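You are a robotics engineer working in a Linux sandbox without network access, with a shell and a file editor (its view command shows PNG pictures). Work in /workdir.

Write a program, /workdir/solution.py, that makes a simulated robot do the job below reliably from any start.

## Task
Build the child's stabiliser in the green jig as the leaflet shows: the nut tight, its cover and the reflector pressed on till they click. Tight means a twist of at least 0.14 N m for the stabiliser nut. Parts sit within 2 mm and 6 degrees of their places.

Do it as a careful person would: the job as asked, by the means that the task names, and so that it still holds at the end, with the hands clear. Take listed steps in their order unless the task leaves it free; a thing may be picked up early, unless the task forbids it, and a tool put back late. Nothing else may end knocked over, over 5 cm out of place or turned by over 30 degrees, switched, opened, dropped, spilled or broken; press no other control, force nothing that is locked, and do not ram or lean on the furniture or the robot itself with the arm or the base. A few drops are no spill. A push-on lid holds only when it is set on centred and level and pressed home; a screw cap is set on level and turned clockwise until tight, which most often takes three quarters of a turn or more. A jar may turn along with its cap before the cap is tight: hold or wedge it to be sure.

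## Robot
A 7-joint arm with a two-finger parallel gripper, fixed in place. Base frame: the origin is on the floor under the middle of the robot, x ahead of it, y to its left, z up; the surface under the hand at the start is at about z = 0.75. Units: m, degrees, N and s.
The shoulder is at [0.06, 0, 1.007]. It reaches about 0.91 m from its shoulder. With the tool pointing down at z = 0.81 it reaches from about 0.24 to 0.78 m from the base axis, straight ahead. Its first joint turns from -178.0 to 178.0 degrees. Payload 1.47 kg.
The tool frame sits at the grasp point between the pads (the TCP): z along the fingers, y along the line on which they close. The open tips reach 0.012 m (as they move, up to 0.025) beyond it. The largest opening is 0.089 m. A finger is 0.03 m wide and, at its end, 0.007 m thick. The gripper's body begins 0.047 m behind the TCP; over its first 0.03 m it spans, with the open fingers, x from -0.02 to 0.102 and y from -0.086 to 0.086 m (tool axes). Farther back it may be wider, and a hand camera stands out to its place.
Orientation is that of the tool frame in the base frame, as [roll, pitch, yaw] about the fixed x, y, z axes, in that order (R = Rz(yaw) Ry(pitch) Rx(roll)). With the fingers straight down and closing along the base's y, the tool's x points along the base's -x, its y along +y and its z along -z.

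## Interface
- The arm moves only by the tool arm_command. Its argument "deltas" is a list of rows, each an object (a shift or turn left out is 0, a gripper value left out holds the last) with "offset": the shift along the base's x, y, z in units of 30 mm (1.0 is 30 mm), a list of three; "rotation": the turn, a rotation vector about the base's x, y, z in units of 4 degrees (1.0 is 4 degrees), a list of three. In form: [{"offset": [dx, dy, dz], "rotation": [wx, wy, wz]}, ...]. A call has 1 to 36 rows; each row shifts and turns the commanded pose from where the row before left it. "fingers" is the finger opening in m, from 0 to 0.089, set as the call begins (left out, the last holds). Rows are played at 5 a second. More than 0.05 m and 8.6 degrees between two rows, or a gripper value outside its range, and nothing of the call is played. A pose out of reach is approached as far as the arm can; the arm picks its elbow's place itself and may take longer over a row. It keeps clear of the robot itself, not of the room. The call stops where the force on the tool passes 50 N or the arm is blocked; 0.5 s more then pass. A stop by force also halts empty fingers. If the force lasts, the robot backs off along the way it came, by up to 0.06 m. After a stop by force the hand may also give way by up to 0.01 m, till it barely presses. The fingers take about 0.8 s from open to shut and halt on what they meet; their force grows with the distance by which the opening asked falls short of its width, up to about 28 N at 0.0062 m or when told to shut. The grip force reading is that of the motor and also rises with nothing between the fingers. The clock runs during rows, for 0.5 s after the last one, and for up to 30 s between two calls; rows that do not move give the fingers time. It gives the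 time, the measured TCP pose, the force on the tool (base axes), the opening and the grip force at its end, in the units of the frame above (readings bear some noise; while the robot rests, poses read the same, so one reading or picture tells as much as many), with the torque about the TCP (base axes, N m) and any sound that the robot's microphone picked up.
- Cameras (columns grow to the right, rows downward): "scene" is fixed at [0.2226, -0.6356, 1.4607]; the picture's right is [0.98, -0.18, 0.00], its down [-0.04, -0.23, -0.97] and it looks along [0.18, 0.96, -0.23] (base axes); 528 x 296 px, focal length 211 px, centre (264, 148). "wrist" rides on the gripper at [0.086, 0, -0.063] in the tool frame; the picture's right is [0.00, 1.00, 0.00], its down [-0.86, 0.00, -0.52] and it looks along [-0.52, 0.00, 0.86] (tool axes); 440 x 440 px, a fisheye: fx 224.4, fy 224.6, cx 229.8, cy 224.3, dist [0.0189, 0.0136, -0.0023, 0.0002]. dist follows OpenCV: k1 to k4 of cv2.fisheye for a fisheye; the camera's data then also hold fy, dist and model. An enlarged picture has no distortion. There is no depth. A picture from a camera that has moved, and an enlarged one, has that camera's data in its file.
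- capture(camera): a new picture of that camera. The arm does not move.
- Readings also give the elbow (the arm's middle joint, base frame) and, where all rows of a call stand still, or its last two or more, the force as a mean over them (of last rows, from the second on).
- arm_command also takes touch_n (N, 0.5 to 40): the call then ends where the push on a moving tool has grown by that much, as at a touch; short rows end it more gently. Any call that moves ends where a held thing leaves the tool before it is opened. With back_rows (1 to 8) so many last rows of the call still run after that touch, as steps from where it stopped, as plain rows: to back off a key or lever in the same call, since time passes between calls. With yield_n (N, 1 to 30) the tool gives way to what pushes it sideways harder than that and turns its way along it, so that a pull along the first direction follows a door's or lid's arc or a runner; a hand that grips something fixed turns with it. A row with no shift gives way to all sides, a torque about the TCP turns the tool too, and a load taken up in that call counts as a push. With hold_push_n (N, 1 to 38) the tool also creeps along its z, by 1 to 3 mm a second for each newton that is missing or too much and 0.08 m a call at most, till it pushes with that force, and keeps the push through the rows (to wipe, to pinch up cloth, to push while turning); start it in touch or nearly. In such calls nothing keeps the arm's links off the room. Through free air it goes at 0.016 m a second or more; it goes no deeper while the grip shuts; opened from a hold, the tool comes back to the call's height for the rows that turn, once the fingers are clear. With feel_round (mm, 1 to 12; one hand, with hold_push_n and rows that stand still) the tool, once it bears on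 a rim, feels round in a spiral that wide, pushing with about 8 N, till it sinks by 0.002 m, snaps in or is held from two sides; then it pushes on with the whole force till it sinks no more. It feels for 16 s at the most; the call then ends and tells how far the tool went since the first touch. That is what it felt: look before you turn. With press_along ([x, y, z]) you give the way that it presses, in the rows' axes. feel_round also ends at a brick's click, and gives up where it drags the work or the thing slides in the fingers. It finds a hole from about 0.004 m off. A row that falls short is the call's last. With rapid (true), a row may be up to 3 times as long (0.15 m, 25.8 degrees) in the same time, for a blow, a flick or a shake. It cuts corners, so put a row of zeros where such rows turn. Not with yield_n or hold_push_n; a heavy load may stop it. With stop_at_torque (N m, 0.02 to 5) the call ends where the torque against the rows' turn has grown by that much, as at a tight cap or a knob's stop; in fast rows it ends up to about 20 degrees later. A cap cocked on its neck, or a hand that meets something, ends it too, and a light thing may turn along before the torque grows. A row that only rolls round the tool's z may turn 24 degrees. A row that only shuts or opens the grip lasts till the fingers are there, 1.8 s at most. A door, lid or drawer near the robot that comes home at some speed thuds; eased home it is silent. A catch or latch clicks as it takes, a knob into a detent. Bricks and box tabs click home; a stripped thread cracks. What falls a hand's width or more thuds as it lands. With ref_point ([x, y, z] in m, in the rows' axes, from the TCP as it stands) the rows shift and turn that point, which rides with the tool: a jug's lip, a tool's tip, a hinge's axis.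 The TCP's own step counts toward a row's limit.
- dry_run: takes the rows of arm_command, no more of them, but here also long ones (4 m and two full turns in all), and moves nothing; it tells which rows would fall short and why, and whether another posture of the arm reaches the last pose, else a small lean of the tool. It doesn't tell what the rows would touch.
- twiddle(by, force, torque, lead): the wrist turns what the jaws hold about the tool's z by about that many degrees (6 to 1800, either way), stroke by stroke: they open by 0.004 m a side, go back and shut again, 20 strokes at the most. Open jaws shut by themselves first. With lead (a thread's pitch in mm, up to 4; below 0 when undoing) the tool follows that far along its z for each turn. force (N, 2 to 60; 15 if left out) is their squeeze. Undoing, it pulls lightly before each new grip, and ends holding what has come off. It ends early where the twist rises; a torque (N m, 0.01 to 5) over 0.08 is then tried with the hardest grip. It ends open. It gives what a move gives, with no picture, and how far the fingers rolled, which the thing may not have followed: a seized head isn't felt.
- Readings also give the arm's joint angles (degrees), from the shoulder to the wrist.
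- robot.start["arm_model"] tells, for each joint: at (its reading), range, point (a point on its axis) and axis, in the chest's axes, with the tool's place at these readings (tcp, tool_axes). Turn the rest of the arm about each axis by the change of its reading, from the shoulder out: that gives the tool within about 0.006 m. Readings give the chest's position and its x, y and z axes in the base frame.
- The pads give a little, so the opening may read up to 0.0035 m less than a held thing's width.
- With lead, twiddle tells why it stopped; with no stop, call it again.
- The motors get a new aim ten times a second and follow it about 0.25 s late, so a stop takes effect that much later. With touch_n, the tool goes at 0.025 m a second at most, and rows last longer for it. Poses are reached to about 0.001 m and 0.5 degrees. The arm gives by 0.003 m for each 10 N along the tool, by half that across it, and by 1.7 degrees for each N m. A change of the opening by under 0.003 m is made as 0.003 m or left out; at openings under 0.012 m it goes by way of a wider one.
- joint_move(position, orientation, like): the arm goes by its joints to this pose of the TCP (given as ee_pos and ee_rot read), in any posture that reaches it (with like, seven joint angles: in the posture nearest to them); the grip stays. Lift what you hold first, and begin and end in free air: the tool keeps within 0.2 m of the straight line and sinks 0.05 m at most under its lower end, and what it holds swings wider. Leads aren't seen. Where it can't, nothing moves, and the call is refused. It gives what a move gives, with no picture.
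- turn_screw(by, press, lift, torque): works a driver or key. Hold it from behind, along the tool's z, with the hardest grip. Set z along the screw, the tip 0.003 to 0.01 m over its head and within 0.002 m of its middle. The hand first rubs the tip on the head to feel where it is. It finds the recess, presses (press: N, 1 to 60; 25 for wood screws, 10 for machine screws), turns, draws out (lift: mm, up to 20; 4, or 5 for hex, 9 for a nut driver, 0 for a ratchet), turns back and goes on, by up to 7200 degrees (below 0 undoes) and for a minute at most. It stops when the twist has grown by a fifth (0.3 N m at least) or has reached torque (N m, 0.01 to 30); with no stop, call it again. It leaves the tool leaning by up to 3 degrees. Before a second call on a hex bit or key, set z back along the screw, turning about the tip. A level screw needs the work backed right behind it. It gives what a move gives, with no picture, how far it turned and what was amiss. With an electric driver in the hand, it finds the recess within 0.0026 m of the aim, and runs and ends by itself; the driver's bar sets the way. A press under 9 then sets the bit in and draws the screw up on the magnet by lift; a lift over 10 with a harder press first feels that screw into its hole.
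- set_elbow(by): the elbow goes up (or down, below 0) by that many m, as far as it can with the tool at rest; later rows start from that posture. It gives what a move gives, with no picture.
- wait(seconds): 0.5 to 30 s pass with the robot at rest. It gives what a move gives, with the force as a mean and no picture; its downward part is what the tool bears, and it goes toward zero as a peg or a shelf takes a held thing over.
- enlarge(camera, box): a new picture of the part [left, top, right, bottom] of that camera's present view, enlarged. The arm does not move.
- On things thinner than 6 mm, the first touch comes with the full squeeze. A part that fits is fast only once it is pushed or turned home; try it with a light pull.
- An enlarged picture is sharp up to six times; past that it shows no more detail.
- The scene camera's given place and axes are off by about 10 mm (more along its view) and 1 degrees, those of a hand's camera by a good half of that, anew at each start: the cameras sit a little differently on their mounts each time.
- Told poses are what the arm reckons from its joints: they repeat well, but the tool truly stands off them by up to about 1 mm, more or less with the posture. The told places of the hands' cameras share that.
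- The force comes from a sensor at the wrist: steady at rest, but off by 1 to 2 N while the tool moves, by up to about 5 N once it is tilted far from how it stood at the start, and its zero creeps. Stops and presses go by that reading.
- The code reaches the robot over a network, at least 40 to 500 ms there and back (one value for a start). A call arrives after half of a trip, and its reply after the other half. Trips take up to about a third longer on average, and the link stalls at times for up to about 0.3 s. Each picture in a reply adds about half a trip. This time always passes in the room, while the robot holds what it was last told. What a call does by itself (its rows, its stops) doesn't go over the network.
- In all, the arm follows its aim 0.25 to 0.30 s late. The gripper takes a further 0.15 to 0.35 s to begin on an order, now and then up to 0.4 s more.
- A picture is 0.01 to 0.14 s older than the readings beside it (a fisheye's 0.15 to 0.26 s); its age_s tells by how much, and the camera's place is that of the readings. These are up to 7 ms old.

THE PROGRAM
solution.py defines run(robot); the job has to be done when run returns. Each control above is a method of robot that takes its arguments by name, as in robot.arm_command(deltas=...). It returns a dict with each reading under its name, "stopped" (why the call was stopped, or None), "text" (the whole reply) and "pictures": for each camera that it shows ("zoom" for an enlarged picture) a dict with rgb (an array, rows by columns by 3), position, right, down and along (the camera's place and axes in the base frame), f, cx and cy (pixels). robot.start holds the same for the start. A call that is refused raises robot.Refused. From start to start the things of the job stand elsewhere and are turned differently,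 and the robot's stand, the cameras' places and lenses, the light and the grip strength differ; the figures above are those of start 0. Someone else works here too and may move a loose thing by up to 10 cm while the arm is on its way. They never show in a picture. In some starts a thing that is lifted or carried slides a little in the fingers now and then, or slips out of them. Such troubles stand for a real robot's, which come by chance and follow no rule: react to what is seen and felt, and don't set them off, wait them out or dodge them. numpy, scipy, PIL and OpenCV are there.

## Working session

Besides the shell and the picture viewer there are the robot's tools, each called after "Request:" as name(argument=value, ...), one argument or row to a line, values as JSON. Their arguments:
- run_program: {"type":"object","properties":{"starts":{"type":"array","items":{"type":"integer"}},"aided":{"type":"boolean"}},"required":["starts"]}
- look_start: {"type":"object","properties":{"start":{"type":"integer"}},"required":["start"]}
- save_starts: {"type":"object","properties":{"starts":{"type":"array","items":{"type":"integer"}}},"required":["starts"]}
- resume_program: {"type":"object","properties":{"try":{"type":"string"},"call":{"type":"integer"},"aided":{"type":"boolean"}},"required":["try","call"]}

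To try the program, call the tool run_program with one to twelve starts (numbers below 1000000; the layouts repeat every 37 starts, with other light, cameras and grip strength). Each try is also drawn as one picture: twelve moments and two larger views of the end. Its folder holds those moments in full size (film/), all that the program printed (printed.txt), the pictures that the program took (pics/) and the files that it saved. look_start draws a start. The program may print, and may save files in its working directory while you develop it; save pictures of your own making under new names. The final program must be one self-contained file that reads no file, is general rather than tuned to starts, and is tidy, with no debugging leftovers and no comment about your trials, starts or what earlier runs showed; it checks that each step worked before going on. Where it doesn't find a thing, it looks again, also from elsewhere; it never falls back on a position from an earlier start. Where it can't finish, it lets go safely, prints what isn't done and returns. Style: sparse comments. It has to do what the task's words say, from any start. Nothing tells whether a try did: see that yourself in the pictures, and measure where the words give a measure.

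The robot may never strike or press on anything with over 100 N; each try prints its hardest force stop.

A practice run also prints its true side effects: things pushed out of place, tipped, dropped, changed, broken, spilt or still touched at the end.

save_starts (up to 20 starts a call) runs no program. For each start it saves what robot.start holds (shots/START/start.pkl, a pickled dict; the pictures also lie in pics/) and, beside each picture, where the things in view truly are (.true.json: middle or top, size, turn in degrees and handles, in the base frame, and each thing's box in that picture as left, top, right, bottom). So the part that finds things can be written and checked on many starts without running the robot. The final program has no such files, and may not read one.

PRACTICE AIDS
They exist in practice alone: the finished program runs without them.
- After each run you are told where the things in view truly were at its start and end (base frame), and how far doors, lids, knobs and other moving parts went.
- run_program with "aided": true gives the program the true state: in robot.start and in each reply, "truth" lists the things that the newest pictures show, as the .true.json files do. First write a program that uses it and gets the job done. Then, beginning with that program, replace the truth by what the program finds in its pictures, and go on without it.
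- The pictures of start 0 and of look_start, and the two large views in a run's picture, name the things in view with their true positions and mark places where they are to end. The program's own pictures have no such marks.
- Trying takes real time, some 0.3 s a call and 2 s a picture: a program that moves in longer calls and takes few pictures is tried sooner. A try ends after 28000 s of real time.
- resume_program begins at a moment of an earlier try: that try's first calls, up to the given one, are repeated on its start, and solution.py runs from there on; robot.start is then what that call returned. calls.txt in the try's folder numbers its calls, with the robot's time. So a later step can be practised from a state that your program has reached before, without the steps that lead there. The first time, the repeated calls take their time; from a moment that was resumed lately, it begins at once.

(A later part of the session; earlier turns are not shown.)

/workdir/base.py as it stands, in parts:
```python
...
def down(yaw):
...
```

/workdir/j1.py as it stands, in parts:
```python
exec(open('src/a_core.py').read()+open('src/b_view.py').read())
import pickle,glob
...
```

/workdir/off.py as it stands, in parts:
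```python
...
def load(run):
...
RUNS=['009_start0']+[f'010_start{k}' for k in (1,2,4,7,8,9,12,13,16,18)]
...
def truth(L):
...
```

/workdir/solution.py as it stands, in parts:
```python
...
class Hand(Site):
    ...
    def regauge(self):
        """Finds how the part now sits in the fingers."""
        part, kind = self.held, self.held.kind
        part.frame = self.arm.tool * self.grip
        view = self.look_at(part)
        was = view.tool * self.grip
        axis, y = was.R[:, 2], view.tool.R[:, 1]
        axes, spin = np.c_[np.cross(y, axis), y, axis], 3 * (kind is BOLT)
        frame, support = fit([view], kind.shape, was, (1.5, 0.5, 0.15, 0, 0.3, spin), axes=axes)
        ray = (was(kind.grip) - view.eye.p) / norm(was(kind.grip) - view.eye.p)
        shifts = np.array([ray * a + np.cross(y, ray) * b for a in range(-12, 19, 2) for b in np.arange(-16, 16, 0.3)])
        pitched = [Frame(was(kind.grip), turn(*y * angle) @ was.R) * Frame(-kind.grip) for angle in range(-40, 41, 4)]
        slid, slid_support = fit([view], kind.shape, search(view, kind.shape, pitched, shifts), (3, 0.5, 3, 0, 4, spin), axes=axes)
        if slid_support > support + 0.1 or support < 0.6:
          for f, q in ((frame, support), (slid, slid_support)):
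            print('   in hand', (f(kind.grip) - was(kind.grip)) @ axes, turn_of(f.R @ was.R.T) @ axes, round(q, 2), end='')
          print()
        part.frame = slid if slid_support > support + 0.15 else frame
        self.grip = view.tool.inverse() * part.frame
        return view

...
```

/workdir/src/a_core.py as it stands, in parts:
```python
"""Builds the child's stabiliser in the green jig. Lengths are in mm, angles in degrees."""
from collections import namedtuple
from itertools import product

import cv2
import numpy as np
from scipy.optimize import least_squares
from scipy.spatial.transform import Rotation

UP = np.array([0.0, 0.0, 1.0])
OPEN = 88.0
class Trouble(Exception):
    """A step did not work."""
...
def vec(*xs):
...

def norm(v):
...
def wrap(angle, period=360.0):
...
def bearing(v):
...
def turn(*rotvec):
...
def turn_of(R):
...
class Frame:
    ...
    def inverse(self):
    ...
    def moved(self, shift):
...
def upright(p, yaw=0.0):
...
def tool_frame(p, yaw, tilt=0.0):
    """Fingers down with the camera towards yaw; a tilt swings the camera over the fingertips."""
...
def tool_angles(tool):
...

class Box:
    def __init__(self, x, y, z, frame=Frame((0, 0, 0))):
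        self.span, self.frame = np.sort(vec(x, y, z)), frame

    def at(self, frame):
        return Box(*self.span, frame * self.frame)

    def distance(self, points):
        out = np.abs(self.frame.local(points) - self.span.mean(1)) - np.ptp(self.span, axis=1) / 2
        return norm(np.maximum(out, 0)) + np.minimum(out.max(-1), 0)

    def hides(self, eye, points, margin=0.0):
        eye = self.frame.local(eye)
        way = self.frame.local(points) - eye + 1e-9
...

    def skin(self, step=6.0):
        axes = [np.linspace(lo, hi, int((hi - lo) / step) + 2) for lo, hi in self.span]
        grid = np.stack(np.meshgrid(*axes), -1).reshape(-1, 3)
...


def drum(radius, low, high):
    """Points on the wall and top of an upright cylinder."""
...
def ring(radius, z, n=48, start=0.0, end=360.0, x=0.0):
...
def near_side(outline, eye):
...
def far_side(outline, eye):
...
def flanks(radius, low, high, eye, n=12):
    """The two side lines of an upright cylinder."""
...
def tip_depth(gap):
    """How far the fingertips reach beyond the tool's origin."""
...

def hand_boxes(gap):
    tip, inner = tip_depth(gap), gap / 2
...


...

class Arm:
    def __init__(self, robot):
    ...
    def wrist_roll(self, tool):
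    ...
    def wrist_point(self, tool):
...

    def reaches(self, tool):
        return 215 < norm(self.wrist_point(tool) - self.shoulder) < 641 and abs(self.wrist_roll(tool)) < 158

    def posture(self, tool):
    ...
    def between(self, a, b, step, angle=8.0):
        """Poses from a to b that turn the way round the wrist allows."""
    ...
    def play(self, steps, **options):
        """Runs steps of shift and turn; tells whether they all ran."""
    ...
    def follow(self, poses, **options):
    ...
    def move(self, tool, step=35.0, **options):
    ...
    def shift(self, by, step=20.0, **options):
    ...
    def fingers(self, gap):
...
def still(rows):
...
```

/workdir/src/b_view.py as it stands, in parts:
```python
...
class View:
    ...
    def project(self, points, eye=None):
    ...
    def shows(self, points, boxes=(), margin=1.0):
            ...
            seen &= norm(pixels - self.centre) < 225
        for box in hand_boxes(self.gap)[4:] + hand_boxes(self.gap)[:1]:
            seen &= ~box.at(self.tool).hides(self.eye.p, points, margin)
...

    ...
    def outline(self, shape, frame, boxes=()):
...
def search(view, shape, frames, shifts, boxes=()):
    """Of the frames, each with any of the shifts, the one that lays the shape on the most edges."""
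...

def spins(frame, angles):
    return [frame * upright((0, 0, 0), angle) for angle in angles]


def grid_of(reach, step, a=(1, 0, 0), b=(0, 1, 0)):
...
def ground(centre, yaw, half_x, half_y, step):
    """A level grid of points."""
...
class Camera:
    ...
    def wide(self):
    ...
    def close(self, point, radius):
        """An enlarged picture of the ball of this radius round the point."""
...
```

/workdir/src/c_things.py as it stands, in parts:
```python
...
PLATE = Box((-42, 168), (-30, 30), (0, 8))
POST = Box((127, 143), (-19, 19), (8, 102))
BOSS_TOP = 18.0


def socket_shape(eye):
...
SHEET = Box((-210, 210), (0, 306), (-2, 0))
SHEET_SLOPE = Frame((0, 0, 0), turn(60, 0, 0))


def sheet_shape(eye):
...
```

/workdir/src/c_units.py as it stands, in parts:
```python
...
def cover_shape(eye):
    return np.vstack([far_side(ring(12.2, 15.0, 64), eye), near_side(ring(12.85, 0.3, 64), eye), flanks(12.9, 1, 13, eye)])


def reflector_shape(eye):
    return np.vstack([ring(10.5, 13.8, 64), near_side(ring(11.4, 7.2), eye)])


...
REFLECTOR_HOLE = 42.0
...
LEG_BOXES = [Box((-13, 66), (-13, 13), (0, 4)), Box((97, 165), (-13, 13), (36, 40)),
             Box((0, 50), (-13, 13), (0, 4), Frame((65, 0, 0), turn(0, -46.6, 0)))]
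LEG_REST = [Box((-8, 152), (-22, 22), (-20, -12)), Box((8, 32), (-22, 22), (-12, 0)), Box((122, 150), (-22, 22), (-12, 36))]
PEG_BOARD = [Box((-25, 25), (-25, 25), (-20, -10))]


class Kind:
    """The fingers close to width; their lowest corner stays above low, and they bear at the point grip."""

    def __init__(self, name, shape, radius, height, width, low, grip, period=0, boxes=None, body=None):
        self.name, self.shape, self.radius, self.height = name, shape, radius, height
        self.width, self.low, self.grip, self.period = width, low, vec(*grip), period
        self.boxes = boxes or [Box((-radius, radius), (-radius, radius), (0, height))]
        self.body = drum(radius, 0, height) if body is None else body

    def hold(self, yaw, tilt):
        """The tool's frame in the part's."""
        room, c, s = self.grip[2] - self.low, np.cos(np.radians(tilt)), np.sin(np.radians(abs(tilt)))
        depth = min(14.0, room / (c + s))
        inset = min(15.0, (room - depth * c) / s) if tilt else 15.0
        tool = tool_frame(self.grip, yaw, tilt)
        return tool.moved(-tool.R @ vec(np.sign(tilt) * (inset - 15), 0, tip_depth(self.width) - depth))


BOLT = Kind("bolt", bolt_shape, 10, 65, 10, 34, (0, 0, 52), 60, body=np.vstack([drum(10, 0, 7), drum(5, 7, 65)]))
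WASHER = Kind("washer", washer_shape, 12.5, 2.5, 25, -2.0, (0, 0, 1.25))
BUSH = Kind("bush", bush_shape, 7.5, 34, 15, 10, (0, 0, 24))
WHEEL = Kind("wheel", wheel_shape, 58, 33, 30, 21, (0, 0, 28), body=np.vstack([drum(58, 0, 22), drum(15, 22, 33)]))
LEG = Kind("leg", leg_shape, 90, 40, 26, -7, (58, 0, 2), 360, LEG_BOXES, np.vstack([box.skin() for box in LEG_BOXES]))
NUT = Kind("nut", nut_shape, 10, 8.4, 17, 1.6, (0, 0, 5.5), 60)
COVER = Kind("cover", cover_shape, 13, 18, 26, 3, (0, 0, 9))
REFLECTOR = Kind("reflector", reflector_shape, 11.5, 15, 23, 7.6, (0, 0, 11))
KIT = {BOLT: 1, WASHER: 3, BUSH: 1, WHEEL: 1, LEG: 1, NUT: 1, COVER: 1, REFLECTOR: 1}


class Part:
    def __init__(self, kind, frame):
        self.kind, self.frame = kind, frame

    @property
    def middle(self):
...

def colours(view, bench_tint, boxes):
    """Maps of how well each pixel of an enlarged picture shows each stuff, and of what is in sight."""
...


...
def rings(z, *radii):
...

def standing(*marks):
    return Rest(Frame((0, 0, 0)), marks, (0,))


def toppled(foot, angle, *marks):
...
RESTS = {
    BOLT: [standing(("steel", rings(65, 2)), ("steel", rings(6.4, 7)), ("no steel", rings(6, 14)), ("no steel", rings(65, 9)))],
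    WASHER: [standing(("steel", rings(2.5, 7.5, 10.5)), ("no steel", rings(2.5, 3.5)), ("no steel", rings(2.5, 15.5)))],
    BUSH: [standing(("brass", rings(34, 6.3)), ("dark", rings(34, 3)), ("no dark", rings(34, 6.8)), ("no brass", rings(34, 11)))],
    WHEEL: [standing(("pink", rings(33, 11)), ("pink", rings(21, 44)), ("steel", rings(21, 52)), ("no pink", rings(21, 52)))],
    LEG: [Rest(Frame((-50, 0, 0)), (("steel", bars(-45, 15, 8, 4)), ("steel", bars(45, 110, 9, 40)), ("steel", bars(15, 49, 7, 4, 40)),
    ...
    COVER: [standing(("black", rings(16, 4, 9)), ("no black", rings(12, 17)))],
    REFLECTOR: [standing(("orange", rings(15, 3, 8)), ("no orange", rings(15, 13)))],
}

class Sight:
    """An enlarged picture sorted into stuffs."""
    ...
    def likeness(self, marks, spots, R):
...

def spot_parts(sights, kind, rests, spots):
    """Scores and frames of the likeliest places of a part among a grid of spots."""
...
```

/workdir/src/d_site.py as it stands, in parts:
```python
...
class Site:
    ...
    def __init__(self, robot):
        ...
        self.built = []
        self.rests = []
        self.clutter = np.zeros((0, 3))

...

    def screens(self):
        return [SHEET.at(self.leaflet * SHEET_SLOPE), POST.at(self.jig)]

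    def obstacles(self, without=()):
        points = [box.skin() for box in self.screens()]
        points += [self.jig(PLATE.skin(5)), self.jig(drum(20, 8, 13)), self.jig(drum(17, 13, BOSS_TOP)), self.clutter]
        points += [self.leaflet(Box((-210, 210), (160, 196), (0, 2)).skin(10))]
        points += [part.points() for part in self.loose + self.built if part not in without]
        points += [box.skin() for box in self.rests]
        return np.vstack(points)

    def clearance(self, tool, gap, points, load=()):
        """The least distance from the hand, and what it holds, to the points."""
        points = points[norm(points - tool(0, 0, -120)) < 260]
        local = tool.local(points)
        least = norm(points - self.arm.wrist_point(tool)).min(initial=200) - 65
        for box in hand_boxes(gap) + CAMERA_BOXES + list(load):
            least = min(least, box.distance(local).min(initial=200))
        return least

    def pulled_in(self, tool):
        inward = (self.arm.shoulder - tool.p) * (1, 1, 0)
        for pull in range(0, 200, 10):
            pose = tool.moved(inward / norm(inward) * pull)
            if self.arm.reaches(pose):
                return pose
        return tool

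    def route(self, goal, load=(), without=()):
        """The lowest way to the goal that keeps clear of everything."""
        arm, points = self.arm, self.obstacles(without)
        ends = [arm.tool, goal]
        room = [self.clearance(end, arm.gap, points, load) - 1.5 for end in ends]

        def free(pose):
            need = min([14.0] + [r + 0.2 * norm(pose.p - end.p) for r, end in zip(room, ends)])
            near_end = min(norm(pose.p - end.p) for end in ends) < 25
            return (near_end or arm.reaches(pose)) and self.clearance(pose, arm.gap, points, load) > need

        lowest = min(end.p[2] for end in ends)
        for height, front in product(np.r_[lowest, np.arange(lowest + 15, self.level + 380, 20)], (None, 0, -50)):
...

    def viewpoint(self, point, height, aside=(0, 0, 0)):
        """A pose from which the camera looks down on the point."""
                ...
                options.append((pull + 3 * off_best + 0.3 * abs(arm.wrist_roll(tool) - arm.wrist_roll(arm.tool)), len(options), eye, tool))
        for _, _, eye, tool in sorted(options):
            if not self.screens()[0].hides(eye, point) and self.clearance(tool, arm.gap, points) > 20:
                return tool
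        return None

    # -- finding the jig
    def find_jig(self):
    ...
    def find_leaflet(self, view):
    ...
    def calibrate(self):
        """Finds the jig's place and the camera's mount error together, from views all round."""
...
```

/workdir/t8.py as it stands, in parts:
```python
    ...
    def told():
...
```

```bash
cd /workdir; cp -r src src_old; python3 - <<'EOF'
import re
p='src/a_core.py'; s=open(p).read()
s=s.replace('''from collections import namedtuple
from itertools import product
''','''from collections import namedtuple
from functools import lru_cache
from itertools import product
''')
s=s.replace('''from scipy.spatial.transform import Rotation
''','''from scipy.spatial import cKDTree
from scipy.spatial.transform import Rotation
''')
a=s.index('def hand_boxes(gap):'); b=s.index('class Arm:')
s=s[:a]+'''@lru_cache(None)
def hand_boxes(gap):
    """The fingers, then the gripper's body, the wrist and the camera."""
    tip, inner, boxes = tip_depth(gap), gap / 2, []
    for x, thick, z in ((15.5, 8, (tip - 16, tip)), (16, 15, (tip - 44, tip - 16)), (17, 32, (-50, tip - 44)),
                        (9, 61 - gap * 0.21, (-85, -38))):
        boxes += [Box((-x, x), (side * inner, side * (inner + thick)), z) for side in (-1, 1)]
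    return boxes + [Box((-26, 26), (-53, 53), (-95, -47)), Box((-39, 39), (-53, 53), (-160, -95)),
                    Box((-62, -30), (-18, 18), (-130, -78)), Box((-48, 48), (-62, 62), (-300, -160)),
                    Box((66, 108), (-15, 15), (-88, -46)), Box((30, 90), (-7, 7), (-125, -70))]


'''+s[b:]
s=s.replace('''    def reaches(self, tool):
        return 215 < norm(self.wrist_point(tool) - self.shoulder) < 641 and abs(self.wrist_roll(tool)) < 158
''','''    def stretch(self, tool):
        return norm(self.wrist_point(tool) - self.shoulder)

    def reaches(self, tool):
        return 215 < self.stretch(tool) < 641 and abs(self.wrist_roll(tool)) < 158

    def pulled_in(self, tool):
        inward = (self.shoulder - tool.p) * (1, 1, 0)
        for _ in range(4):
            tool = tool.moved(inward / norm(inward) * max(0, self.stretch(tool) - 640) * 1.2)
        return tool
''')
s=s.replace('''        self.span, self.frame = np.sort(vec(x, y, z)), frame
''','''        self.span, self.frame = np.sort(vec(x, y, z)), frame
        self.middle, self.half = self.span.mean(1), np.ptp(self.span, axis=1) / 2
''')
s=s.replace('''        out = np.abs(self.frame.local(points) - self.span.mean(1)) - np.ptp(self.span, axis=1) / 2
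        return norm(np.maximum(out, 0)) + np.minimum(out.max(-1), 0)
''','''        return box_distance(self.frame.local(points), self.middle, self.half)
''')
s=s.replace('''class Box:
''','''def box_distance(points, middle, half):
    out = np.abs(points - middle) - half
    return norm(np.maximum(out, 0)) + np.minimum(out.max(-1), 0)


class Box:
''')
open(p,'w').write(s)

p='src/b_view.py'; s=open(p).read()
s=s.replace("for box in hand_boxes(self.gap)[4:] + hand_boxes(self.gap)[:1]:","for box in hand_boxes(round(self.gap))[:9]:")
s=s.replace('''def spins(frame, angles):
    return [frame * upright((0, 0, 0), angle) for angle in angles]
''','''def spins(frame, angles, pivot=None, axis=UP):
    """The frame turned by each of the angles about an axis through the pivot."""
    pivot = frame.p if pivot is None else pivot
    return [Frame(pivot, turn(*axis * angle)) * frame.moved(-pivot) for angle in angles]
''')
open(p,'w').write(s)

p='src/c_units.py'; s=open(p).read()
s=s.replace('''    return np.vstack([far_side(ring(12.2, 15.0, 64), eye), near_side(ring(12.85, 0.3, 64), eye), flanks(12.9, 1, 13, eye)])''',
'''    return np.vstack([far_side(ring(12.0, 15.25, 64), eye), near_side(ring(12.8, 0.5, 64), eye), flanks(12.85, 1, 13, eye)])''')
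s=s.replace('''np.vstack([ring(10.5, 13.8, 64), near_side(ring(11.4, 7.2), eye)])''','''np.vstack([ring(10.65, 13.5, 64), near_side(ring(11.4, 5.3), eye)])''')
a=s.index('class Kind:'); b=s.index('def colours(')
s=s[:a]+'''class Kind:
    """The fingers close to width round the point grip, and their lowest corner stays above low."""

    def __init__(self, name, shape, width, grip, low, drums=(), boxes=(), period=0):
        self.name, self.shape, self.width, self.grip, self.low, self.period = name, shape, width, vec(*grip), low, period
        self.boxes = list(boxes) + [Box((-r, r), (-r, r), z) for r, *z in drums]
        self.body = np.vstack([box.skin() for box in boxes] + [drum(*size) for size in drums])
        self.middle = (self.body.min(0) + self.body.max(0)) / 2
        self.size = np.ptp(self.body, axis=0).max() / 2


BOLT = Kind("bolt", bolt_shape, 10, (0, 0, 52), 34, [(10, 0, 6.4), (5, 6.4, 65)], period=60)
WASHER = Kind("washer", washer_shape, 25, (0, 0, 2.5), -2, [(12.5, 0, 2.5)])
BUSH = Kind("bush", bush_shape, 15, (0, 0, 24), 10, [(7.5, 0, 34)])
WHEEL = Kind("wheel", wheel_shape, 30, (0, 0, 28), 21, [(58, 0, 21), (15, 21, 33)])
LEG = Kind("leg", leg_shape, 26, (58, 0, 2), -7, boxes=LEG_BOXES, period=360)
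NUT = Kind("nut", nut_shape, 17, (0, 0, 5.5), 1.6, [(9.8, 0, 8.4)], period=60)
COVER = Kind("cover", cover_shape, 26, (0, 0, 9), 2, [(13, 0, 16), (6, 16, 18)])
REFLECTOR = Kind("reflector", reflector_shape, 23, (0, 0, 10), 6, [(2.6, 0, 5), (11.5, 5, 14.5)])


class Part:
    def __init__(self, kind, frame):
        self.kind, self.frame = kind, frame

    @property
    def middle(self):
        return self.frame(self.kind.middle)

    def points(self):
        return self.frame(self.kind.body)


'''+s[b:]
s=s.replace("PEG_BOARD = [Box((-25, 25), (-25, 25), (-20, -10))]","PEG_BOARD = [Box((-25, 25), (-25, 25), (-20, -10)), Box((-3, 3), (-3, 3), (-10, 4))]")
s=s.replace('''    REFLECTOR: [standing(("orange", rings(15, 3, 8)), ("no orange", rings(15, 13)))],
''','''    REFLECTOR: [standing(("orange", rings(15, 3, 8)), ("no orange", rings(15, 13))),
                toppled((-7, 0, 1.3), 29, ("orange", tipped(rings(15, 3, 8))), ("no orange", tipped(rings(15, 13))))],
''')
s=s.replace('''def standing(*marks):''','''def tipped(points):
    return Frame((-7, 0, 1.3), turn(0, 29, 0))(points)


def standing(*marks):''')
a=s.index('def spot_parts(')
s=s[:a]+'''def spot_parts(sights, rest, spots):
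    """Scores and frames of the likeliest places of a part among the spots."""
    stuff, points = rest.marks[0]
    probe = points[0] if len(rest.headings) == 1 else UP * points[:, 2].mean()
    hints = [sight.read(stuff, spots + probe) for sight in sights]
    near = spots[sum(shade * seen for shade, seen in hints) > 0.3 * sum(seen for _, seen in hints) + 0.1][:30000]
    found = []
    for heading in rest.headings if len(near) else ():
        scores, sure = np.moveaxis([sight.likeness(rest.marks, near, turn(0, 0, heading)) for sight in sights], 1, 0)
        score = (scores * sure).sum(0) / np.maximum(sure.sum(0), 1)
        for _ in range(5):
            best = score.argmax()
            if score[best] > 0.15:
                found.append((score[best], upright(near[best], heading) * rest.frame))
            score[norm(near - near[best]) < 15] = 0
    return sorted(found, key=lambda find: -find[0])


'''
open(p,'w').write(s)

p='src/d_site.py'; s=open(p).read()
a=s.index('    def screens(self):'); b=s.index('    def viewpoint(')
s=s[:a]+'''    def screens(self):
        """What may hide a loose part."""
        boxes = [box.at(part.frame) for part in self.built if part.kind is not WHEEL for box in part.kind.boxes]
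        return [SHEET.at(self.leaflet * SHEET_SLOPE), POST.at(self.jig)] + boxes

    def obstacles(self, without=()):
        points = [self.leaflet(LEAFLET_POINTS), self.jig(JIG_POINTS)] + [box.skin() for box in self.stands]
        return np.vstack(points + [part.points() for part in self.loose + self.built if part not in without])

    def clearance(self, tool, gap, points, load=()):
        """The least distance, up to 25, from the hand and what it holds to the points and the bench."""
        boxes = hand_boxes(round(gap))
        middles, halves = np.array([box.middle for box in boxes]), np.array([box.half for box in boxes])
        heights = tool(middles)[:, 2] - halves @ np.abs(tool.R[2]) - self.level
        heights[:4] += 10
        least = min(25, heights.min(), norm(points - self.arm.wrist_point(tool)).min(initial=200) - 65)
        local = tool.local(points)
        near = local[(np.abs(local - (23, 0, -138)) < (105, 105, 185)).all(1)]
        least = box_distance(near[:, None], middles, halves).min(initial=least)
        for box in load:
            height = tool(box.frame(box.middle))[2] - box.half @ np.abs(tool.R[2] @ box.frame.R) - self.level
            least = min(height, box.distance(local).min(initial=least))
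        return least

    def route(self, goal, load=()):
        """The lowest way to the goal that keeps clear of everything."""
        arm, points = self.arm, np.vstack([self.obstacles(), self.clutter])
        ends = [arm.tool, goal]
        room = [self.clearance(end, arm.gap, points, load) - 1.5 for end in ends]

        def free(pose):
            need = [r + 0.2 * norm((pose.p - end.p)[:2]) + 0.3 * norm(turn_of(pose.R @ end.R.T)) for r, end in zip(room, ends)]
            if min(norm((pose.p - end.p)[:2]) for end in ends) < 1:
                need = [n - np.clip(r - 2, 0, 14) for n, r in zip(need, room)]
            return arm.stretch(pose) > 215 and self.clearance(pose, arm.gap, points, load) > min(14, *need)

        def leg(a, b, step):
            return [arm.pulled_in(pose) for pose in arm.between(a, b, step)[:-1]] + [b]

        lowest = min(end.p[2] for end in ends)
        for height, front in product(np.r_[lowest, np.arange(lowest + 15, self.level + 400, 20)], (None, 0, -50)):
            lifted = [arm.pulled_in(end.moved(UP * (height - end.p[2]))) if height > end.p[2] else end for end in ends]
            stops = [ends[0], *lifted, goal]
            if front is not None:
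                stops[2:2] = [pose.moved(self.jig.R[:, 1] * min(0, front - self.jig.local(pose.p)[1])) for pose in lifted]
            legs = [(a, b) for a, b in zip(stops, stops[1:]) if norm(a.p - b.p) + norm(turn_of(a.R @ b.R.T)) > 0.01]
            if all(free(pose) for a, b in legs for pose in leg(a, b, 15)):
                return [pose for a, b in legs for pose in [a] * 2 * (a is not ends[0]) + leg(a, b, 30)]
        raise Trouble("there is no free way for the hand")

    def go(self, goal, load=()):
        if not self.arm.follow(self.route(goal, load)) or norm(self.arm.tool.p - goal.p) > 8:
            raise Trouble("the move ended early")

'''+s[b:]
s=s.replace("        self.rests = []\n","        self.stands = []\n")
s=s.replace('''        for _, _, eye, tool in sorted(options):
            if not self.screens()[0].hides(eye, point) and self.clearance(tool, arm.gap, points) > 20:
                return tool
        return None
''','''        for screens in (self.screens(), self.screens()[:1]):
            for _, _, eye, tool in sorted(options):
                if not any(box.hides(eye, point, 8) for box in screens) and self.clearance(tool, OPEN, points) > 20:
                    return tool
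        raise Trouble("there is no place to look from")
''')
open(p,'w').write(s)

p='src/c_things.py'; s=open(p).read()
s=s.replace('''BOSS_TOP = 18.0
''','''BOSS_TOP = 18.0
JIG_POINTS = np.vstack([Box((-42, 168), (-30, 30), (8, 8)).skin(5), POST.skin(5), drum(20, 8, 13), drum(17, 13, BOSS_TOP)])
''')
s=s.replace('''SHEET_SLOPE = Frame((0, 0, 0), turn(60, 0, 0))
''','''SHEET_SLOPE = Frame((0, 0, 0), turn(60, 0, 0))
LEAFLET_POINTS = np.vstack([SHEET_SLOPE(Box((-210, 210), (0, 306), (1, 1)).skin(8)), Box((-210, 210), (160, 196), (2, 2)).skin(10)])
''')
open(p,'w').write(s)
p='src/a_core.py'; s=open(p).read()
s=s.replace("axes = [np.linspace(lo, hi, int((hi - lo) / step) + 2) for lo, hi in self.span]","axes = [np.linspace(lo, hi, int(np.ceil((hi - lo) / step)) + 1) for lo, hi in self.span]")
open(p,'w').write(s)
EOF
cat > src/e_find.py <<'EOF'
# ---------------------------------------------------------------- finding the parts

STATIONS = [(-380, 40), (-270, 190), (-250, 10), (-110, -10), (30, -30), (170, -30), (300, -10), (380, 150)]
STANDS = {WASHER: PEG_BOARD, LEG: LEG_REST}
STAND_HEIGHT = 20.0


class Finder(Site):
    def __init__(self, robot):
        super().__init__(robot)
        self.wanted = []
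        self.doubted = []
        self.bare = np.zeros((0, 4))
        self.surveys = 0

    def on_ground(self, points):
        """The points put down on the bench or on what stands there."""
        points = points * (1, 1, 0) + UP * self.level
        wheels = [Box((-48, 48), (-48, 48), (0, 21), part.frame) for part in self.built if part.kind is WHEEL]
        for box in [PLATE.at(self.jig)] + wheels:
            top = points * (1, 1, 0) + UP * box.frame(0, 0, box.span[2, 1])[2]
            points = np.where(box.distance(top - UP)[..., None] < 0, top, points)
        return points

    def sight(self, view):
        return Sight(view, self.bench_tint, self.screens())

    def survey(self):
        """Looks over the whole bench, each time from somewhat elsewhere, and lists the loose parts."""
        self.arm.fingers(OPEN)
        aside = upright((0, 0, 0), self.jig.yaw + 137 * self.surveys)(50 * (self.surveys > 0), 0, 0)
        stations = sorted(STATIONS, reverse=self.jig.local(self.arm.tool.p)[0] > 30)
        sights = []
        for station in stations:
            point = self.jig(*station, 0)
            try:
                self.go(self.viewpoint(point, 330, aside))
            except Trouble:
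                continue
            if station[0] == 30:
                self.find_leaflet(self.camera.wide())
            sights.append(self.camera.close(point, 175))
        sights = [self.sight(view) for view in sights]
        self.surveys += 1
        self.loose = [part for kind in dict.fromkeys(self.wanted) for part in self.detect(sights, kind)]
        self.map_bench(sights)

    def detect(self, sights, kind):
        spots = ground(self.jig(0, 90, 0), self.jig.yaw, 540, 215, 3 if kind.size > 40 else 1.5)
        found = [(score * (1 if rest is RESTS[kind][0] else 0.8), frame)
                 for rest in RESTS[kind] for score, frame in spot_parts(sights, rest, self.on_ground(spots))]
        if kind in STANDS:
            found += spot_parts(sights, RESTS[kind][0], spots + UP * STAND_HEIGHT)
        taken = [place for doubted, place in self.doubted if doubted is kind]
        taken += [part.middle for part in self.built if part.kind is kind]
        parts = []
        for score, frame in sorted(found, key=lambda find: -find[0]):
            part = Part(kind, frame)
            if len(parts) < self.wanted.count(kind) and all(norm((part.middle - place)[:2]) > 20 for place in taken):
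                parts.append(part)
                taken.append(part.middle)
                if self.on_stand(part):
                    self.stands += [box.at(frame) for box in STANDS[kind]]
        return parts

    def on_stand(self, part):
        return part.kind in STANDS and part.frame.lean < 8 and abs(part.frame.p[2] - self.level - STAND_HEIGHT) < 4

    def map_bench(self, sights):
        """Notes how wide the bare bench is at each spot, and what else lies about."""
        step = 3.0
        spots = ground(self.jig(0, 90, 0), self.jig.yaw, 540, 215, step)
        shades, seen = np.moveaxis([sight.read("bench", spots) for sight in sights], 1, 0)
        bare = cv2.medianBlur(((shades * seen).max(0) > 0.5).astype(np.uint8), 3)
        room = cv2.distanceTransform(bare, cv2.DIST_L2, 5) * step
        self.bare = np.dstack([spots, room])[::3, ::3].reshape(-1, 4)
        covered = cv2.morphologyEx(((seen.max(0) > 0.9) & (bare == 0)).astype(np.uint8), cv2.MORPH_OPEN, np.ones((4, 4)))
        clutter = spots[::2, ::2][covered[::2, ::2] > 0]
        self.clutter = clutter[cKDTree(self.obstacles()[:, :2]).query(clutter[:, :2])[0] > 12] + UP * 12

    def free_spot(self, kind):
        """The nearest bare spot that is well away from other things, the assembly and the bench's edge."""
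        spots, local = self.bare[:, :3], self.jig.local(self.bare[:, :3])
        room = np.minimum(self.bare[:, 3], cKDTree(self.obstacles()[:, :2]).query(spots[:, :2])[0]) - kind.size
        away = norm((spots - self.arm.shoulder)[:, :2])
        fine = (room > 12) & (local[:, 1] > -75) & (norm(local[:, :2]) > 100 + kind.size) & (away > 330) & (away < 640)
        if not fine.any():
            raise Trouble("there is no free spot on the bench")
        cost = norm(spots - self.arm.tool.p) - 12 * np.minimum(room, 45) + 4 * np.maximum(-40 - local[:, 1], 0)
        return spots[fine][cost[fine].argmin()]

    def look_at(self, part, margin=9):
        return self.camera.close(part.middle, part.kind.size * 1.1 + margin)

    def measure(self, part):
        """Takes a close look at a loose part, to find how it rests and where exactly; gives the picture."""
        kind = part.kind
        self.go(self.viewpoint(part.middle + UP * 5, 170))
        view = self.look_at(part, 18)
        spots = ground(part.middle, 0, 16 + kind.size / 3, 16 + kind.size / 3, 1.0)
        spots = spots * (1, 1, 0) + UP * (self.level + STAND_HEIGHT) if self.on_stand(part) else self.on_ground(spots)
        sight, fits = self.sight(view), []
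        for rest in RESTS[kind]:
            for score, frame in spot_parts([sight], rest, spots)[:1]:
                round_, turned = len(rest.headings) == 1 and not kind.period, len(rest.headings) > 1
                angles = (0,) if round_ else np.arange(-9, 9.1, 1.0) if turned else range(0, 60, 4)
                frame = search(view, kind.shape, spins(frame, angles, frame(kind.middle)), grid_of(3, 0.3), self.screens())
                frame, support = fit([view], kind.shape, frame, (2, 2, 0.3, 0, 0, 0 if round_ else 3), boxes=self.screens())
                fits.append((support + score / 3 + 0.05 * (rest is RESTS[kind][0]), support, frame))
        _, support, frame = max(fits, key=lambda f: f[0], default=(0, 0, None))
        if support < 0.5:
            self.doubted.append((kind, part.middle))
            raise Trouble(f"the {kind.name} is not where it seemed to be")
        part.frame = frame
        return view


EOF
cat > src/f_hand.py <<'EOF'
# ---------------------------------------------------------------- picking and placing

TILTS = (0, 10, -10, 20, -20, 30, 38, 45, 52, 60)


def pad_depth(up, room, across):
    """How deep the fingertips may go past a point with that much room under it, in the tool's axes."""
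    return (room - 15 * abs(up[0]) - across * up[0]) / -up[2]


def tilt_of(up):
    return np.degrees(np.arctan2(up[0], -up[2]))


class Hand(Finder):
    def __init__(self, robot):
        super().__init__(robot)
        self.held = self.grip = None

    def grips(self, part):
        """The tool frames from which the fingers can close on the part, with their merits."""
        kind, axis, point = part.kind, part.frame.R[:, 2], part.frame(part.kind.grip)
        height = point[2] - self.on_ground(point)[2]
        flats = kind is NUT and not 12 < part.frame.lean < 168
        yaws = (part.frame.yaw + 180,) if kind is LEG else part.frame.yaw + np.arange(0, 360, 15) if flats else \
            bearing(axis) + vec(0, 180) if 12 < part.frame.lean < 168 else range(0, 360, 10)
        for yaw, tilt in product(yaws, TILTS):
            R = tool_frame(point, yaw, tilt).R
            own_tilt = tilt_of(axis @ R)
            merit = -abs(own_tilt) / 2 - abs(tilt) / 10 - flats * abs(wrap(yaw - part.frame.yaw - 30, 60)) / 2
            merit -= abs(self.arm.wrist_roll(Frame(point, R)) + 60) / 50
            for across in (0, 5, -5, 9, -9, 12, -12):
                depth = min(14, pad_depth(R[2], height - min(1.5, height / 5), across))
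                if abs(own_tilt) < 62:
                    depth = min(depth, pad_depth(axis @ R, kind.grip[2] - kind.low, across))
                if depth > 1.8:
                    tool = Frame(point - R @ vec(across, 0, tip_depth(kind.width) - depth), R)
                    yield merit + 3 * min(depth, 15 - abs(across), 6) + depth / 4 - abs(across) / 4, tool

    def plan_pick(self, part, more=np.zeros((0, 3))):
        """The best tool frame and opening to take the part with, and the room that the hand then has."""
        points, own = np.vstack([self.obstacles([part]), more]), part.points()
        points, clutter = (p[norm(p - part.middle) < 420] for p in (points, self.clutter))
        options = [(merit + spare / 2, tool, part.kind.width + spare) for merit, tool in self.grips(part) for spare in (14, 7)]
        best, plan = -np.inf, None
        for merit, tool, gap in sorted(options, key=lambda option: -option[0]):
            if merit + 34 <= best:
                break
            need, room = max(1, (best - merit - 10) / 3), 8
            for up in (0, 15, 35, 60, 90) if self.arm.reaches(tool) and self.arm.reaches(tool.moved(UP * 40)) else ():
                room = min(room, self.clearance(self.arm.pulled_in(tool.moved(UP * up)), gap, points))
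                if room <= need:
                    break
                if up == 90 and self.clearance(tool.moved(UP * 4), gap, own) > 1:
                    merit += 3 * room + 2 * min(self.clearance(tool, gap, clutter), 5)
                    if merit > best:
                        best, plan = merit, (tool, gap, room)
        return plan

    def lower(self, goal, touch=4):
        """Goes gently to the goal; tells whether it got there untouched."""
        near = goal.moved(UP * 4)
        if self.arm.tool.p[2] > near.p[2] + 2 and not self.arm.move(near, step=4.0, touch_n=touch):
            return False
        return self.arm.move(goal, step=1.5, touch_n=touch)

    def pick(self, part):
        kind, arm = part.kind, self.arm
        above = self.measure(part)
        plan = self.plan_pick(part)
        if plan is None:
            raise Trouble(f"the hand cannot get at the {kind.name}")
        tool, gap, _ = plan
        arm.fingers(gap)
        self.go(tool.moved(UP * (part.points()[:, 2].max() - part.frame(kind.grip)[2] + 28)))
        seen = self.pinpoint(part, above)
        tool = upright(seen(kind.grip), wrap(seen.yaw - part.frame.yaw) * bool(kind.period)) * tool.moved(-part.frame(kind.grip))
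        part.frame = seen
        if not self.lower(tool, 5):
            if arm.tool.p[2] > tool.p[2] + 2:
                raise Trouble(f"the fingers met something beside the {kind.name}")
            arm.shift(UP * 1.0)
        grip = arm.tool.inverse() * part.frame
        arm.fingers(0)
        self.loose.remove(part)
        self.held, self.grip = part, grip.moved(-grip(kind.grip) * (0, 1, 0))
        self.regauge()
        arm.shift(UP * 20, step=5)
        self.check_grip()

    def pinpoint(self, part, above):
        """The part's frame from the earlier picture and one taken just before the grip."""
        kind, view, screens = part.kind, self.look_at(part, 14), self.screens()
        slack = vec(2, 2, 0.7, 0, 0, 3 * bool(kind.period or part.frame.lean > 12))
        frame, _ = fit([above, view], kind.shape, part.frame, slack, boxes=screens)
        if fit([view], kind.shape, frame, slack / 10, (0.4,), screens)[1] < 0.55:
            ray = (part.middle - above.eye.p) / norm(part.middle - above.eye.p)
            frame = search(view, kind.shape, [part.frame], np.arange(-16, 12, 0.3)[:, None] * ray, screens)
            frame, _ = fit([above, view], kind.shape, frame, slack + (0, 0, 3, 4, 4, 0), (1.5, 1.0, 0.5, 0.3), screens)
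            if fit([view], kind.shape, frame, slack / 10, (0.4,), screens)[1] < 0.45:
                raise Trouble(f"the {kind.name} is no longer where it was")
        return frame

    def check_grip(self):
        if abs(self.arm.gap - self.held.kind.width) > 4:
            raise Trouble(f"the {self.held.kind.name} is not in the fingers")

    def regauge(self):
        """Finds how the part now sits in the fingers."""
        self.check_grip()
        part, kind = self.held, self.held.kind
        part.frame = self.arm.tool * self.grip
        view = self.camera.close(part.frame(25, 0, 4), 46) if kind is LEG else self.look_at(part)
        was = view.tool * self.grip
        axis, y = was.R[:, 2], view.tool.R[:, 1]
        axes, spin = np.c_[np.cross(y, axis), y, axis], 3 * (kind in (BOLT, NUT))
        starts = spins(was, range(0, 60, 4) if spin else (0,), axis=axis)
        frame, support = fit([view], kind.shape, search(view, kind.shape, starts, np.zeros((1, 3))), (1.5, 0.5, 0.15, 0, 0.3, spin), axes=axes)
        if support < 0.62:
            ray = (was(kind.grip) - view.eye.p) / norm(was(kind.grip) - view.eye.p)
            shifts = np.array([ray * a + np.cross(y, ray) * b for a in range(-12, 19, 2) for b in np.arange(-16, 16, 0.3)])
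            slid = search(view, kind.shape, spins(was, range(-40, 41, 4), was(kind.grip), y), shifts)
            slid, slid_support = fit([view], kind.shape, slid, (3, 0.5, 3, 0, 4, spin), axes=axes)
            if slid_support > support + 0.15:
                frame, support = slid, slid_support
        if support < 0.4:
            raise Trouble(f"the {kind.name} sits badly in the fingers")
        part.frame, self.grip = frame, view.tool.inverse() * frame

    def tool_for(self, frame):
        return frame * self.grip.inverse()

    def best_of(self, frames, lifts):
        """Of these places for the held part, the one that suits the hand best, or None."""
        arm, points, options = self.arm, self.obstacles(), []
        for frame in frames:
            tools = [self.tool_for(frame.moved(UP * up)) for up in lifts]
            if all(arm.reaches(tool) for tool in tools):
                room = [self.clearance(tool, arm.gap + 9, points) for tool in tools]
                if min(room) > -0.5:
                    side = abs(wrap(tool_angles(tools[0])[0] - self.jig.yaw - 180))
                    options.append((np.minimum(room, 12).sum() - side / 40, len(options), frame))
        return max(options)[2] if options else None

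    def carry(self, frame):
        self.go(self.tool_for(frame), [box.at(self.grip) for box in self.held.kind.boxes])
        self.check_grip()

    def release(self):
        part, self.held = self.held, None
        part.frame = self.arm.tool * self.grip
        self.arm.fingers(part.kind.width + 9)
        return part

    def put_down(self):
        """Stands the held part on a free spot, as upright as the hand allows."""
        kind = self.held.kind
        spot, y = self.free_spot(kind), self.grip.R[1]
        tilt = tilt_of(self.grip.R[:, 2])
        for lean in range(0, 181, 5):
            R = turn(*y * lean * np.sign(tilt))
            frame = Frame(spot - R @ kind.middle * (1, 1, 0) - UP * (kind.body @ R[2]).min(), R)
            frame = self.best_of(spins(frame, range(0, 360, 15), spot), (0, 30))
            if frame:
                self.carry(frame.moved(UP * 25))
                self.lower(self.tool_for(frame.moved(-UP * 12)), 3)
                self.check_grip()
                self.loose.append(self.release())
                self.arm.shift(UP * 45)
                return
        raise Trouble(f"the {kind.name} cannot be put down")


EOF
cat > src/g_job.py <<'EOF'
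# ---------------------------------------------------------------- the job

# Each part's foot is lowered from the height at which it meets the assembly to its seat, and let go drop above that.
Step = namedtuple("Step", "name kind x entry seat drop")
STEPS = [Step("bolt", BOLT, 0, 18, 12, 0),
         Step("first washer", WASHER, 0, 77, 18.4, 2.5),
         Step("bush", BUSH, 0, 77, 20.9, 0),
         Step("wheel", WHEEL, 0, 77, 20.9, 0),
         Step("second washer", WASHER, 0, 77, 55, 2),
         Step("leg", LEG, 0, 77, 57.5, 0),
         Step("third washer", WASHER, 0, 77, 61.5, 2.5),
         Step("nut", NUT, 0, 77, 73.5, 0),
         Step("cover", COVER, 0, 77, 64, 0),
         Step("reflector", REFLECTOR, REFLECTOR_HOLE, 61.5, 56.5, 0)]
NUT_SEAT = 64.0
TIGHT = 0.2


class Job(Hand):
    def __init__(self, robot):
        super().__init__(robot)
        self.todo = list(STEPS)
        self.wanted = [step.kind for step in STEPS]

    def build(self):
        self.find_jig()
        self.calibrate()
        self.survey()
        while self.todo:
            self.attempt(self.todo[0])
            self.wanted.remove(self.todo.pop(0).kind)

    def attempt(self, step):
        for _ in range(8):
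            try:
                self.clear_way()
                self.mount(step)
                return
            except Trouble as trouble:
                print(f"{step.name}: {trouble}")
                if not self.recover():
                    self.survey()
        raise Trouble(f"the {step.name} could not be fitted")

    def recover(self):
        """Frees the hand; tells whether it had a part to put down."""
        arm = self.arm
        arm.rest()
        arm.shift(UP * np.clip(self.level + 135 - arm.tool.p[2], 0, 70))
        if self.held and arm.gap > 3:
            try:
                self.put_down()
                return True
            except Trouble:
                if arm.gap > 3:
                    raise
        self.held = None
        return False

    def seat(self, step, height=None):
        return self.jig * Frame((step.x, 0, step.seat if height is None else height))

    def clear_way(self):
        """Moves aside the parts that the wheel and the leg would cover or hem in."""
        coming = [Part(step.kind, self.seat(step)) for step in self.todo if step.kind in (WHEEL, LEG)]
        if len(coming) < 2:
            return
        points = np.vstack([part.points() for part in coming])
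        for part in [part for part in self.loose if part.kind not in (BOLT, BUSH, WHEEL, LEG)]:
            if norm((part.middle - self.jig.p)[:2]) < 130 and not self.on_stand(part):
                plan = self.plan_pick(part, points) if norm((part.middle - self.jig.p)[:2]) > 62 + part.kind.size else None
                if plan is None or plan[2] < 3:
                    self.pick(part)
                    self.put_down()

    def fetch(self, kind):
        parts = [part for part in self.loose if part.kind is kind]
        if not parts:
            self.doubted = []
            raise Trouble(f"no {kind.name} was found")
        self.pick(min(parts, key=lambda part: (self.on_stand(part), norm(part.middle - self.arm.shoulder))))

    def height(self):
        return (self.arm.tool * self.grip).p[2] - self.level

    def plan_seat(self, step):
        frames = spins(self.seat(step), range(0, 360, step.kind.period or 10))
        seat = self.best_of(frames, (step.drop + 2, step.entry - step.seat + 2, step.entry - step.seat + 20))
        if seat is None:
            raise Trouble(f"the {step.kind.name} needs another grip")
        return seat

    def mount(self, step):
        kind, arm, rise = step.kind, self.arm, step.entry - step.seat
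        self.fetch(kind)
        self.carry(self.plan_seat(step).moved(UP * (rise + 15)))
        self.regauge()
        seat = self.plan_seat(step)
        self.carry(seat.moved(UP * (rise + 15)))
        self.lower(self.tool_for(seat.moved(UP * (rise + 2))))
        self.regauge()
        arm.move(self.tool_for(seat.moved(UP * (step.drop or -3))), step=1.5, touch_n=4)
        self.check_grip()
        if kind in (COVER, REFLECTOR):
            self.report('touch')
            arm.shift(-UP * 14, step=1.0, touch_n=30)
            self.report('press')
        elif self.height() > step.seat + step.drop + 2:
            self.report('stuck')
            arm.play(still(8), hold_push_n=8, feel_round=3, press_along=[0, 0, -1])
            self.report('felt')
            arm.shift(UP * (step.seat + (step.drop or -3) - self.height()), step=1.5, touch_n=4)
            if self.height() > step.seat + step.drop + 2:
                raise Trouble(f"the {kind.name} does not go on")
        self.report('in')
        self.check_grip()
        part = self.release()
        part.frame = seat
        self.built.append(part)
        arm.shift(UP * (rise + 30))
        self.report('look', self.seated(part))
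        if kind is NUT:
            self.tighten(part)

    def seated(self, part):
        view = self.look_at(part)
        kind = part.kind
        frame = search(view, kind.shape, spins(part.frame, range(0, 60, 4) if kind.period == 60 else (0,)), np.arange(-2, 2.1, 0.25)[:, None] * UP)
        frame, support = fit([view], kind.shape, frame, (0.3, 0.3, 1, 0, 0, 1.0 * bool(kind.period)))
        part.frame = frame
        return self.jig.local(frame.p), round(support, 2)

    def tighten(self, nut):
        arm = self.arm
        for _ in range(6):
            yaw = self.jig.yaw + 180 + wrap(nut.frame.yaw + 30 - self.jig.yaw - 180, 60)
            tool = tool_frame((*nut.frame.p[:2], nut.frame.p[2] + NUT.low + tip_depth(NUT.width)), yaw)
            self.go(tool.moved(UP * 25))
            self.lower(tool)
            reply = arm.read(arm.robot.twiddle(by=1800, force=15, torque=TIGHT, lead=1.5))
            arm.aim = arm.tool
            self.report('twiddle')
            nut.frame = nut.frame.moved(UP * (arm.tool.p[2] - tool.p[2] - 1))
            arm.shift(UP * 25)
            self.report('look', self.seated(nut))
            if reply["stopped"]:
                return

    def report(self, *a):
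        pass


def run(robot):
    job = Job(robot)
    try:
        job.build()
    except Trouble as trouble:
        print(f"Not done: {', '.join(step.name for step in job.todo)} ({trouble})")
EOF
cat > dev.py <<'EOF'

import pickle,time
np.set_printoptions(precision=1,suppress=True,linewidth=190)
_log=open('log.txt','w')
def log(*a): print(*a,file=_log,flush=True)
_fit=fit; _n=[0]
def _draw(view,pts,img):
    for p in view.project(pts):
        if np.isfinite(p).all() and abs(p).max()<5000: cv2.circle(img,(int(round(p[0]*8)),int(round(p[1]*8))),6,(255,0,0),-1,cv2.LINE_AA,3)
def dump(v): return dict(rgb=v.rgb,told=(v.told.p,v.told.R),eye=(v.eye.p,v.eye.R),tool=(v.tool.p,v.tool.R),gap=v.gap,focal=v.focal,centre=v.centre,dist=v.dist)
import sys
def fit(views,shape,frame,*a,**k):
    F,s=_fit(views,shape,frame,*a,**k)
    if shape not in (jig_shape,sheet_shape,socket_shape):
        v=views[-1]; img=v.rgb.copy(); _draw(v,F(v.outline(shape,F)[::2,:3]),img); _n[0]+=1
        who=sys._getframe(1).f_code.co_name
        cv2.imwrite(f'o{_n[0]:03d}_{shape.__name__[:-6]}_{who}_{int(s*100)}.jpg',img[...,::-1])
        pickle.dump((dump(v),(frame.p,frame.R),(F.p,F.R)),open(f'v{_n[0]:03d}.pkl','wb'))
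        log(f'     o{_n[0]:03d} {who} {shape.__name__[:-6]} {s:.2f}',JOB[0].jig.local(F.p),f'lean {F.lean:.0f} moved',JOB[0].arm.tool.R.T@(F.p-frame.p))
    return F,s
JOB=[None]
def _extra(r):
    known=('time','ee_pos','ee_rot','wrist_force','mean force','ft_torque','finger_gap','grasp_force','joint angles','elbow','chest position','chest axes','text','pictures','truth','stopped')
    return {k:v for k,v in r.items() if k not in known and 'joints allow' not in k and 'stopped in' not in k}
def _report(s,t,*a):
    arm=s.arm
    log('  ',t,*(a or ('foot',s.jig.local((arm.tool*s.grip).p),'F',arm.force,'gap',round(arm.gap,1),(arm.reply['stopped'] or '')[:70],_extra(arm.reply))))
Job.report=_report
_read=Arm.read
def read(s,r):
    x=_extra(r); st=r.get('stopped') or ''
    if hasattr(s,'reply') and (x or (st and 'changed by as much' not in st)): log('      reply',r['time'],st[:110],x)
    return _read(s,r)
Arm.read=read
def _wrap(cls,name,after=None):
    f=getattr(cls,name)
    def g(s,*a,**k):
        JOB[0]=s; t=time.process_time()
        if not after: log(f'[{s.arm.reply["time"]:.0f}s] {name}',*[getattr(x,'name',None) or x.kind.name for x in a])
        try: r=f(s,*a,**k)
        except Trouble as e: log('  TROUBLE in',name,e); raise
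        if after: log(f'  {name} cpu {time.process_time()-t:.1f}',after(s,r,*a))
        return r
    setattr(cls,name,g)
for _m in ('mount','pick','put_down','recover'): _wrap(Job,_m)
_wrap(Job,'calibrate',lambda s,r:(s.jig.p,round(s.jig.yaw,1)))
_wrap(Job,'survey',lambda s,r:' '.join(p.kind.name[:4]+str(s.jig.local(p.frame.p).round().astype(int).tolist()).replace(' ','')+(f'^{p.frame.lean:.0f}' if p.frame.lean>1 else '') for p in s.loose)+f' clutter {len(s.clutter)}')
_wrap(Job,'plan_pick',lambda s,r,p,*a:p.kind.name+' '+(f'angles {np.round(tool_angles(r[0]))} gap {r[1]} room {r[2]:.1f} pad {r[0].local(p.frame(p.kind.grip))}' if r else 'None'))
_sight=Finder.map_bench
def map_bench(s,sights):
    pickle.dump(dict(views=[dump(x.view) for x in sights],jig=(s.jig.p,s.jig.R),leaflet=(s.leaflet.p,s.leaflet.R),tint=s.bench_tint,built=[(p.kind.name,p.frame.p,p.frame.R) for p in s.built]),open(f'survey{s.surveys}.pkl','wb'))
    return _sight(s,sights)
Finder.map_bench=map_bench
EOF
cat > mk.sh <<'EOF'
#!/bin/bash
cd /workdir; cat src/[a-g]_*.py dev.py "$@" > solution.py; python3 -m pyflakes solution.py 2>/dev/null | grep -v redefinition | head
python3 -c "import ast;ast.parse(open('/workdir/solution.py').read())"
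EOF
chmod +x mk.sh; ./mk.sh
cat > p1.py <<'EOF'
from off import *
class Fake:
    def __init__(s,n): s.start=pickle.load(open(f'shots/{n}/start.pkl','rb'))
def site(run):
    L=load(run); s=Job(Fake(int(run.split('start')[1]))); s.jig=L['jig']; s.leaflet=L['leaflet']; s.loose=truth(L); s.level=750
    for p in s.loose:
        if p.frame.p[2]<748: p.frame=Frame(p.frame.p*(1,1,0)+UP*750,p.frame.R)
        s.stands+=[b.at(p.frame) for b in STANDS.get(p.kind,[])]
    return s
if __name__=='__main__':
  for run in RUNS:
    s=site(run); arm=s.arm; out=[]; t=time.time()
    for p in list(s.loose):
        k=p.kind; d=np.hypot(*p.frame.p[:2]); tag=f'{k.name[:4]}{d:.0f}'
        try: v=s.viewpoint(p.middle+UP*5,170)
        except Trouble: out.append(tag+' NOVIEW'); continue
        arm.tool=v; pl=s.plan_pick(p)
        if pl is None: out.append(tag+' NOPLAN'+str(s.jig.local(p.frame.p).round())); continue
        arm.gap=pl[1]; goal=pl[0].moved(UP*(p.points()[:,2].max()-p.frame(k.grip)[2]+28))
        try: s.route(goal); tilt=tool_angles(goal)[1]; out+= [tag+f' t{tilt:.0f} room {pl[2]:.0f} x{pl[0].local(p.frame(k.grip))[0]:.0f}'] if abs(tilt)>1 or pl[2]<4 else []
        except Trouble: out.append(tag+f' NOROUTE {np.round(tool_angles(v))} {np.round(tool_angles(goal))} roll {arm.wrist_roll(v):.0f} {arm.wrist_roll(goal):.0f} room {s.clearance(goal,arm.gap,s.obstacles()):.1f}')
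        arm.gap=88
    print(run[4:],' | '.join(out),round(time.time()-t))
EOF
python3 p1.py
```

```text
start0 whee753 t10 room 8 x-9 1
start1 whee852 t30 room 8 x-9 | nut715 t0 room 1 x12 3
start2 bush715 t-10 room 8 x0 | whee747 t10 room 8 x-9 | refl633 t10 room 1 x-5 4
start4 bolt766 t10 room 8 x-0 | refl860 t38 room 8 x-12 1
start7  1
start8 whee845 t30 room 8 x-9 | refl772 t0 room 3 x-9 2
start9 bolt810 t30 room 8 x9 | nut763 t10 room 5 x-9 1
start12  1
start13 whee812 t30 room 8 x-9 | cove812 t52 room 4 x-9 | refl923 t52 room 8 x-12 1
start16 whee883 t45 room 8 x-9 | refl913 NOPLAN[319. 192.   0.] 1
start18 cove596 NOPLAN[104.  47.   1.] 8
```

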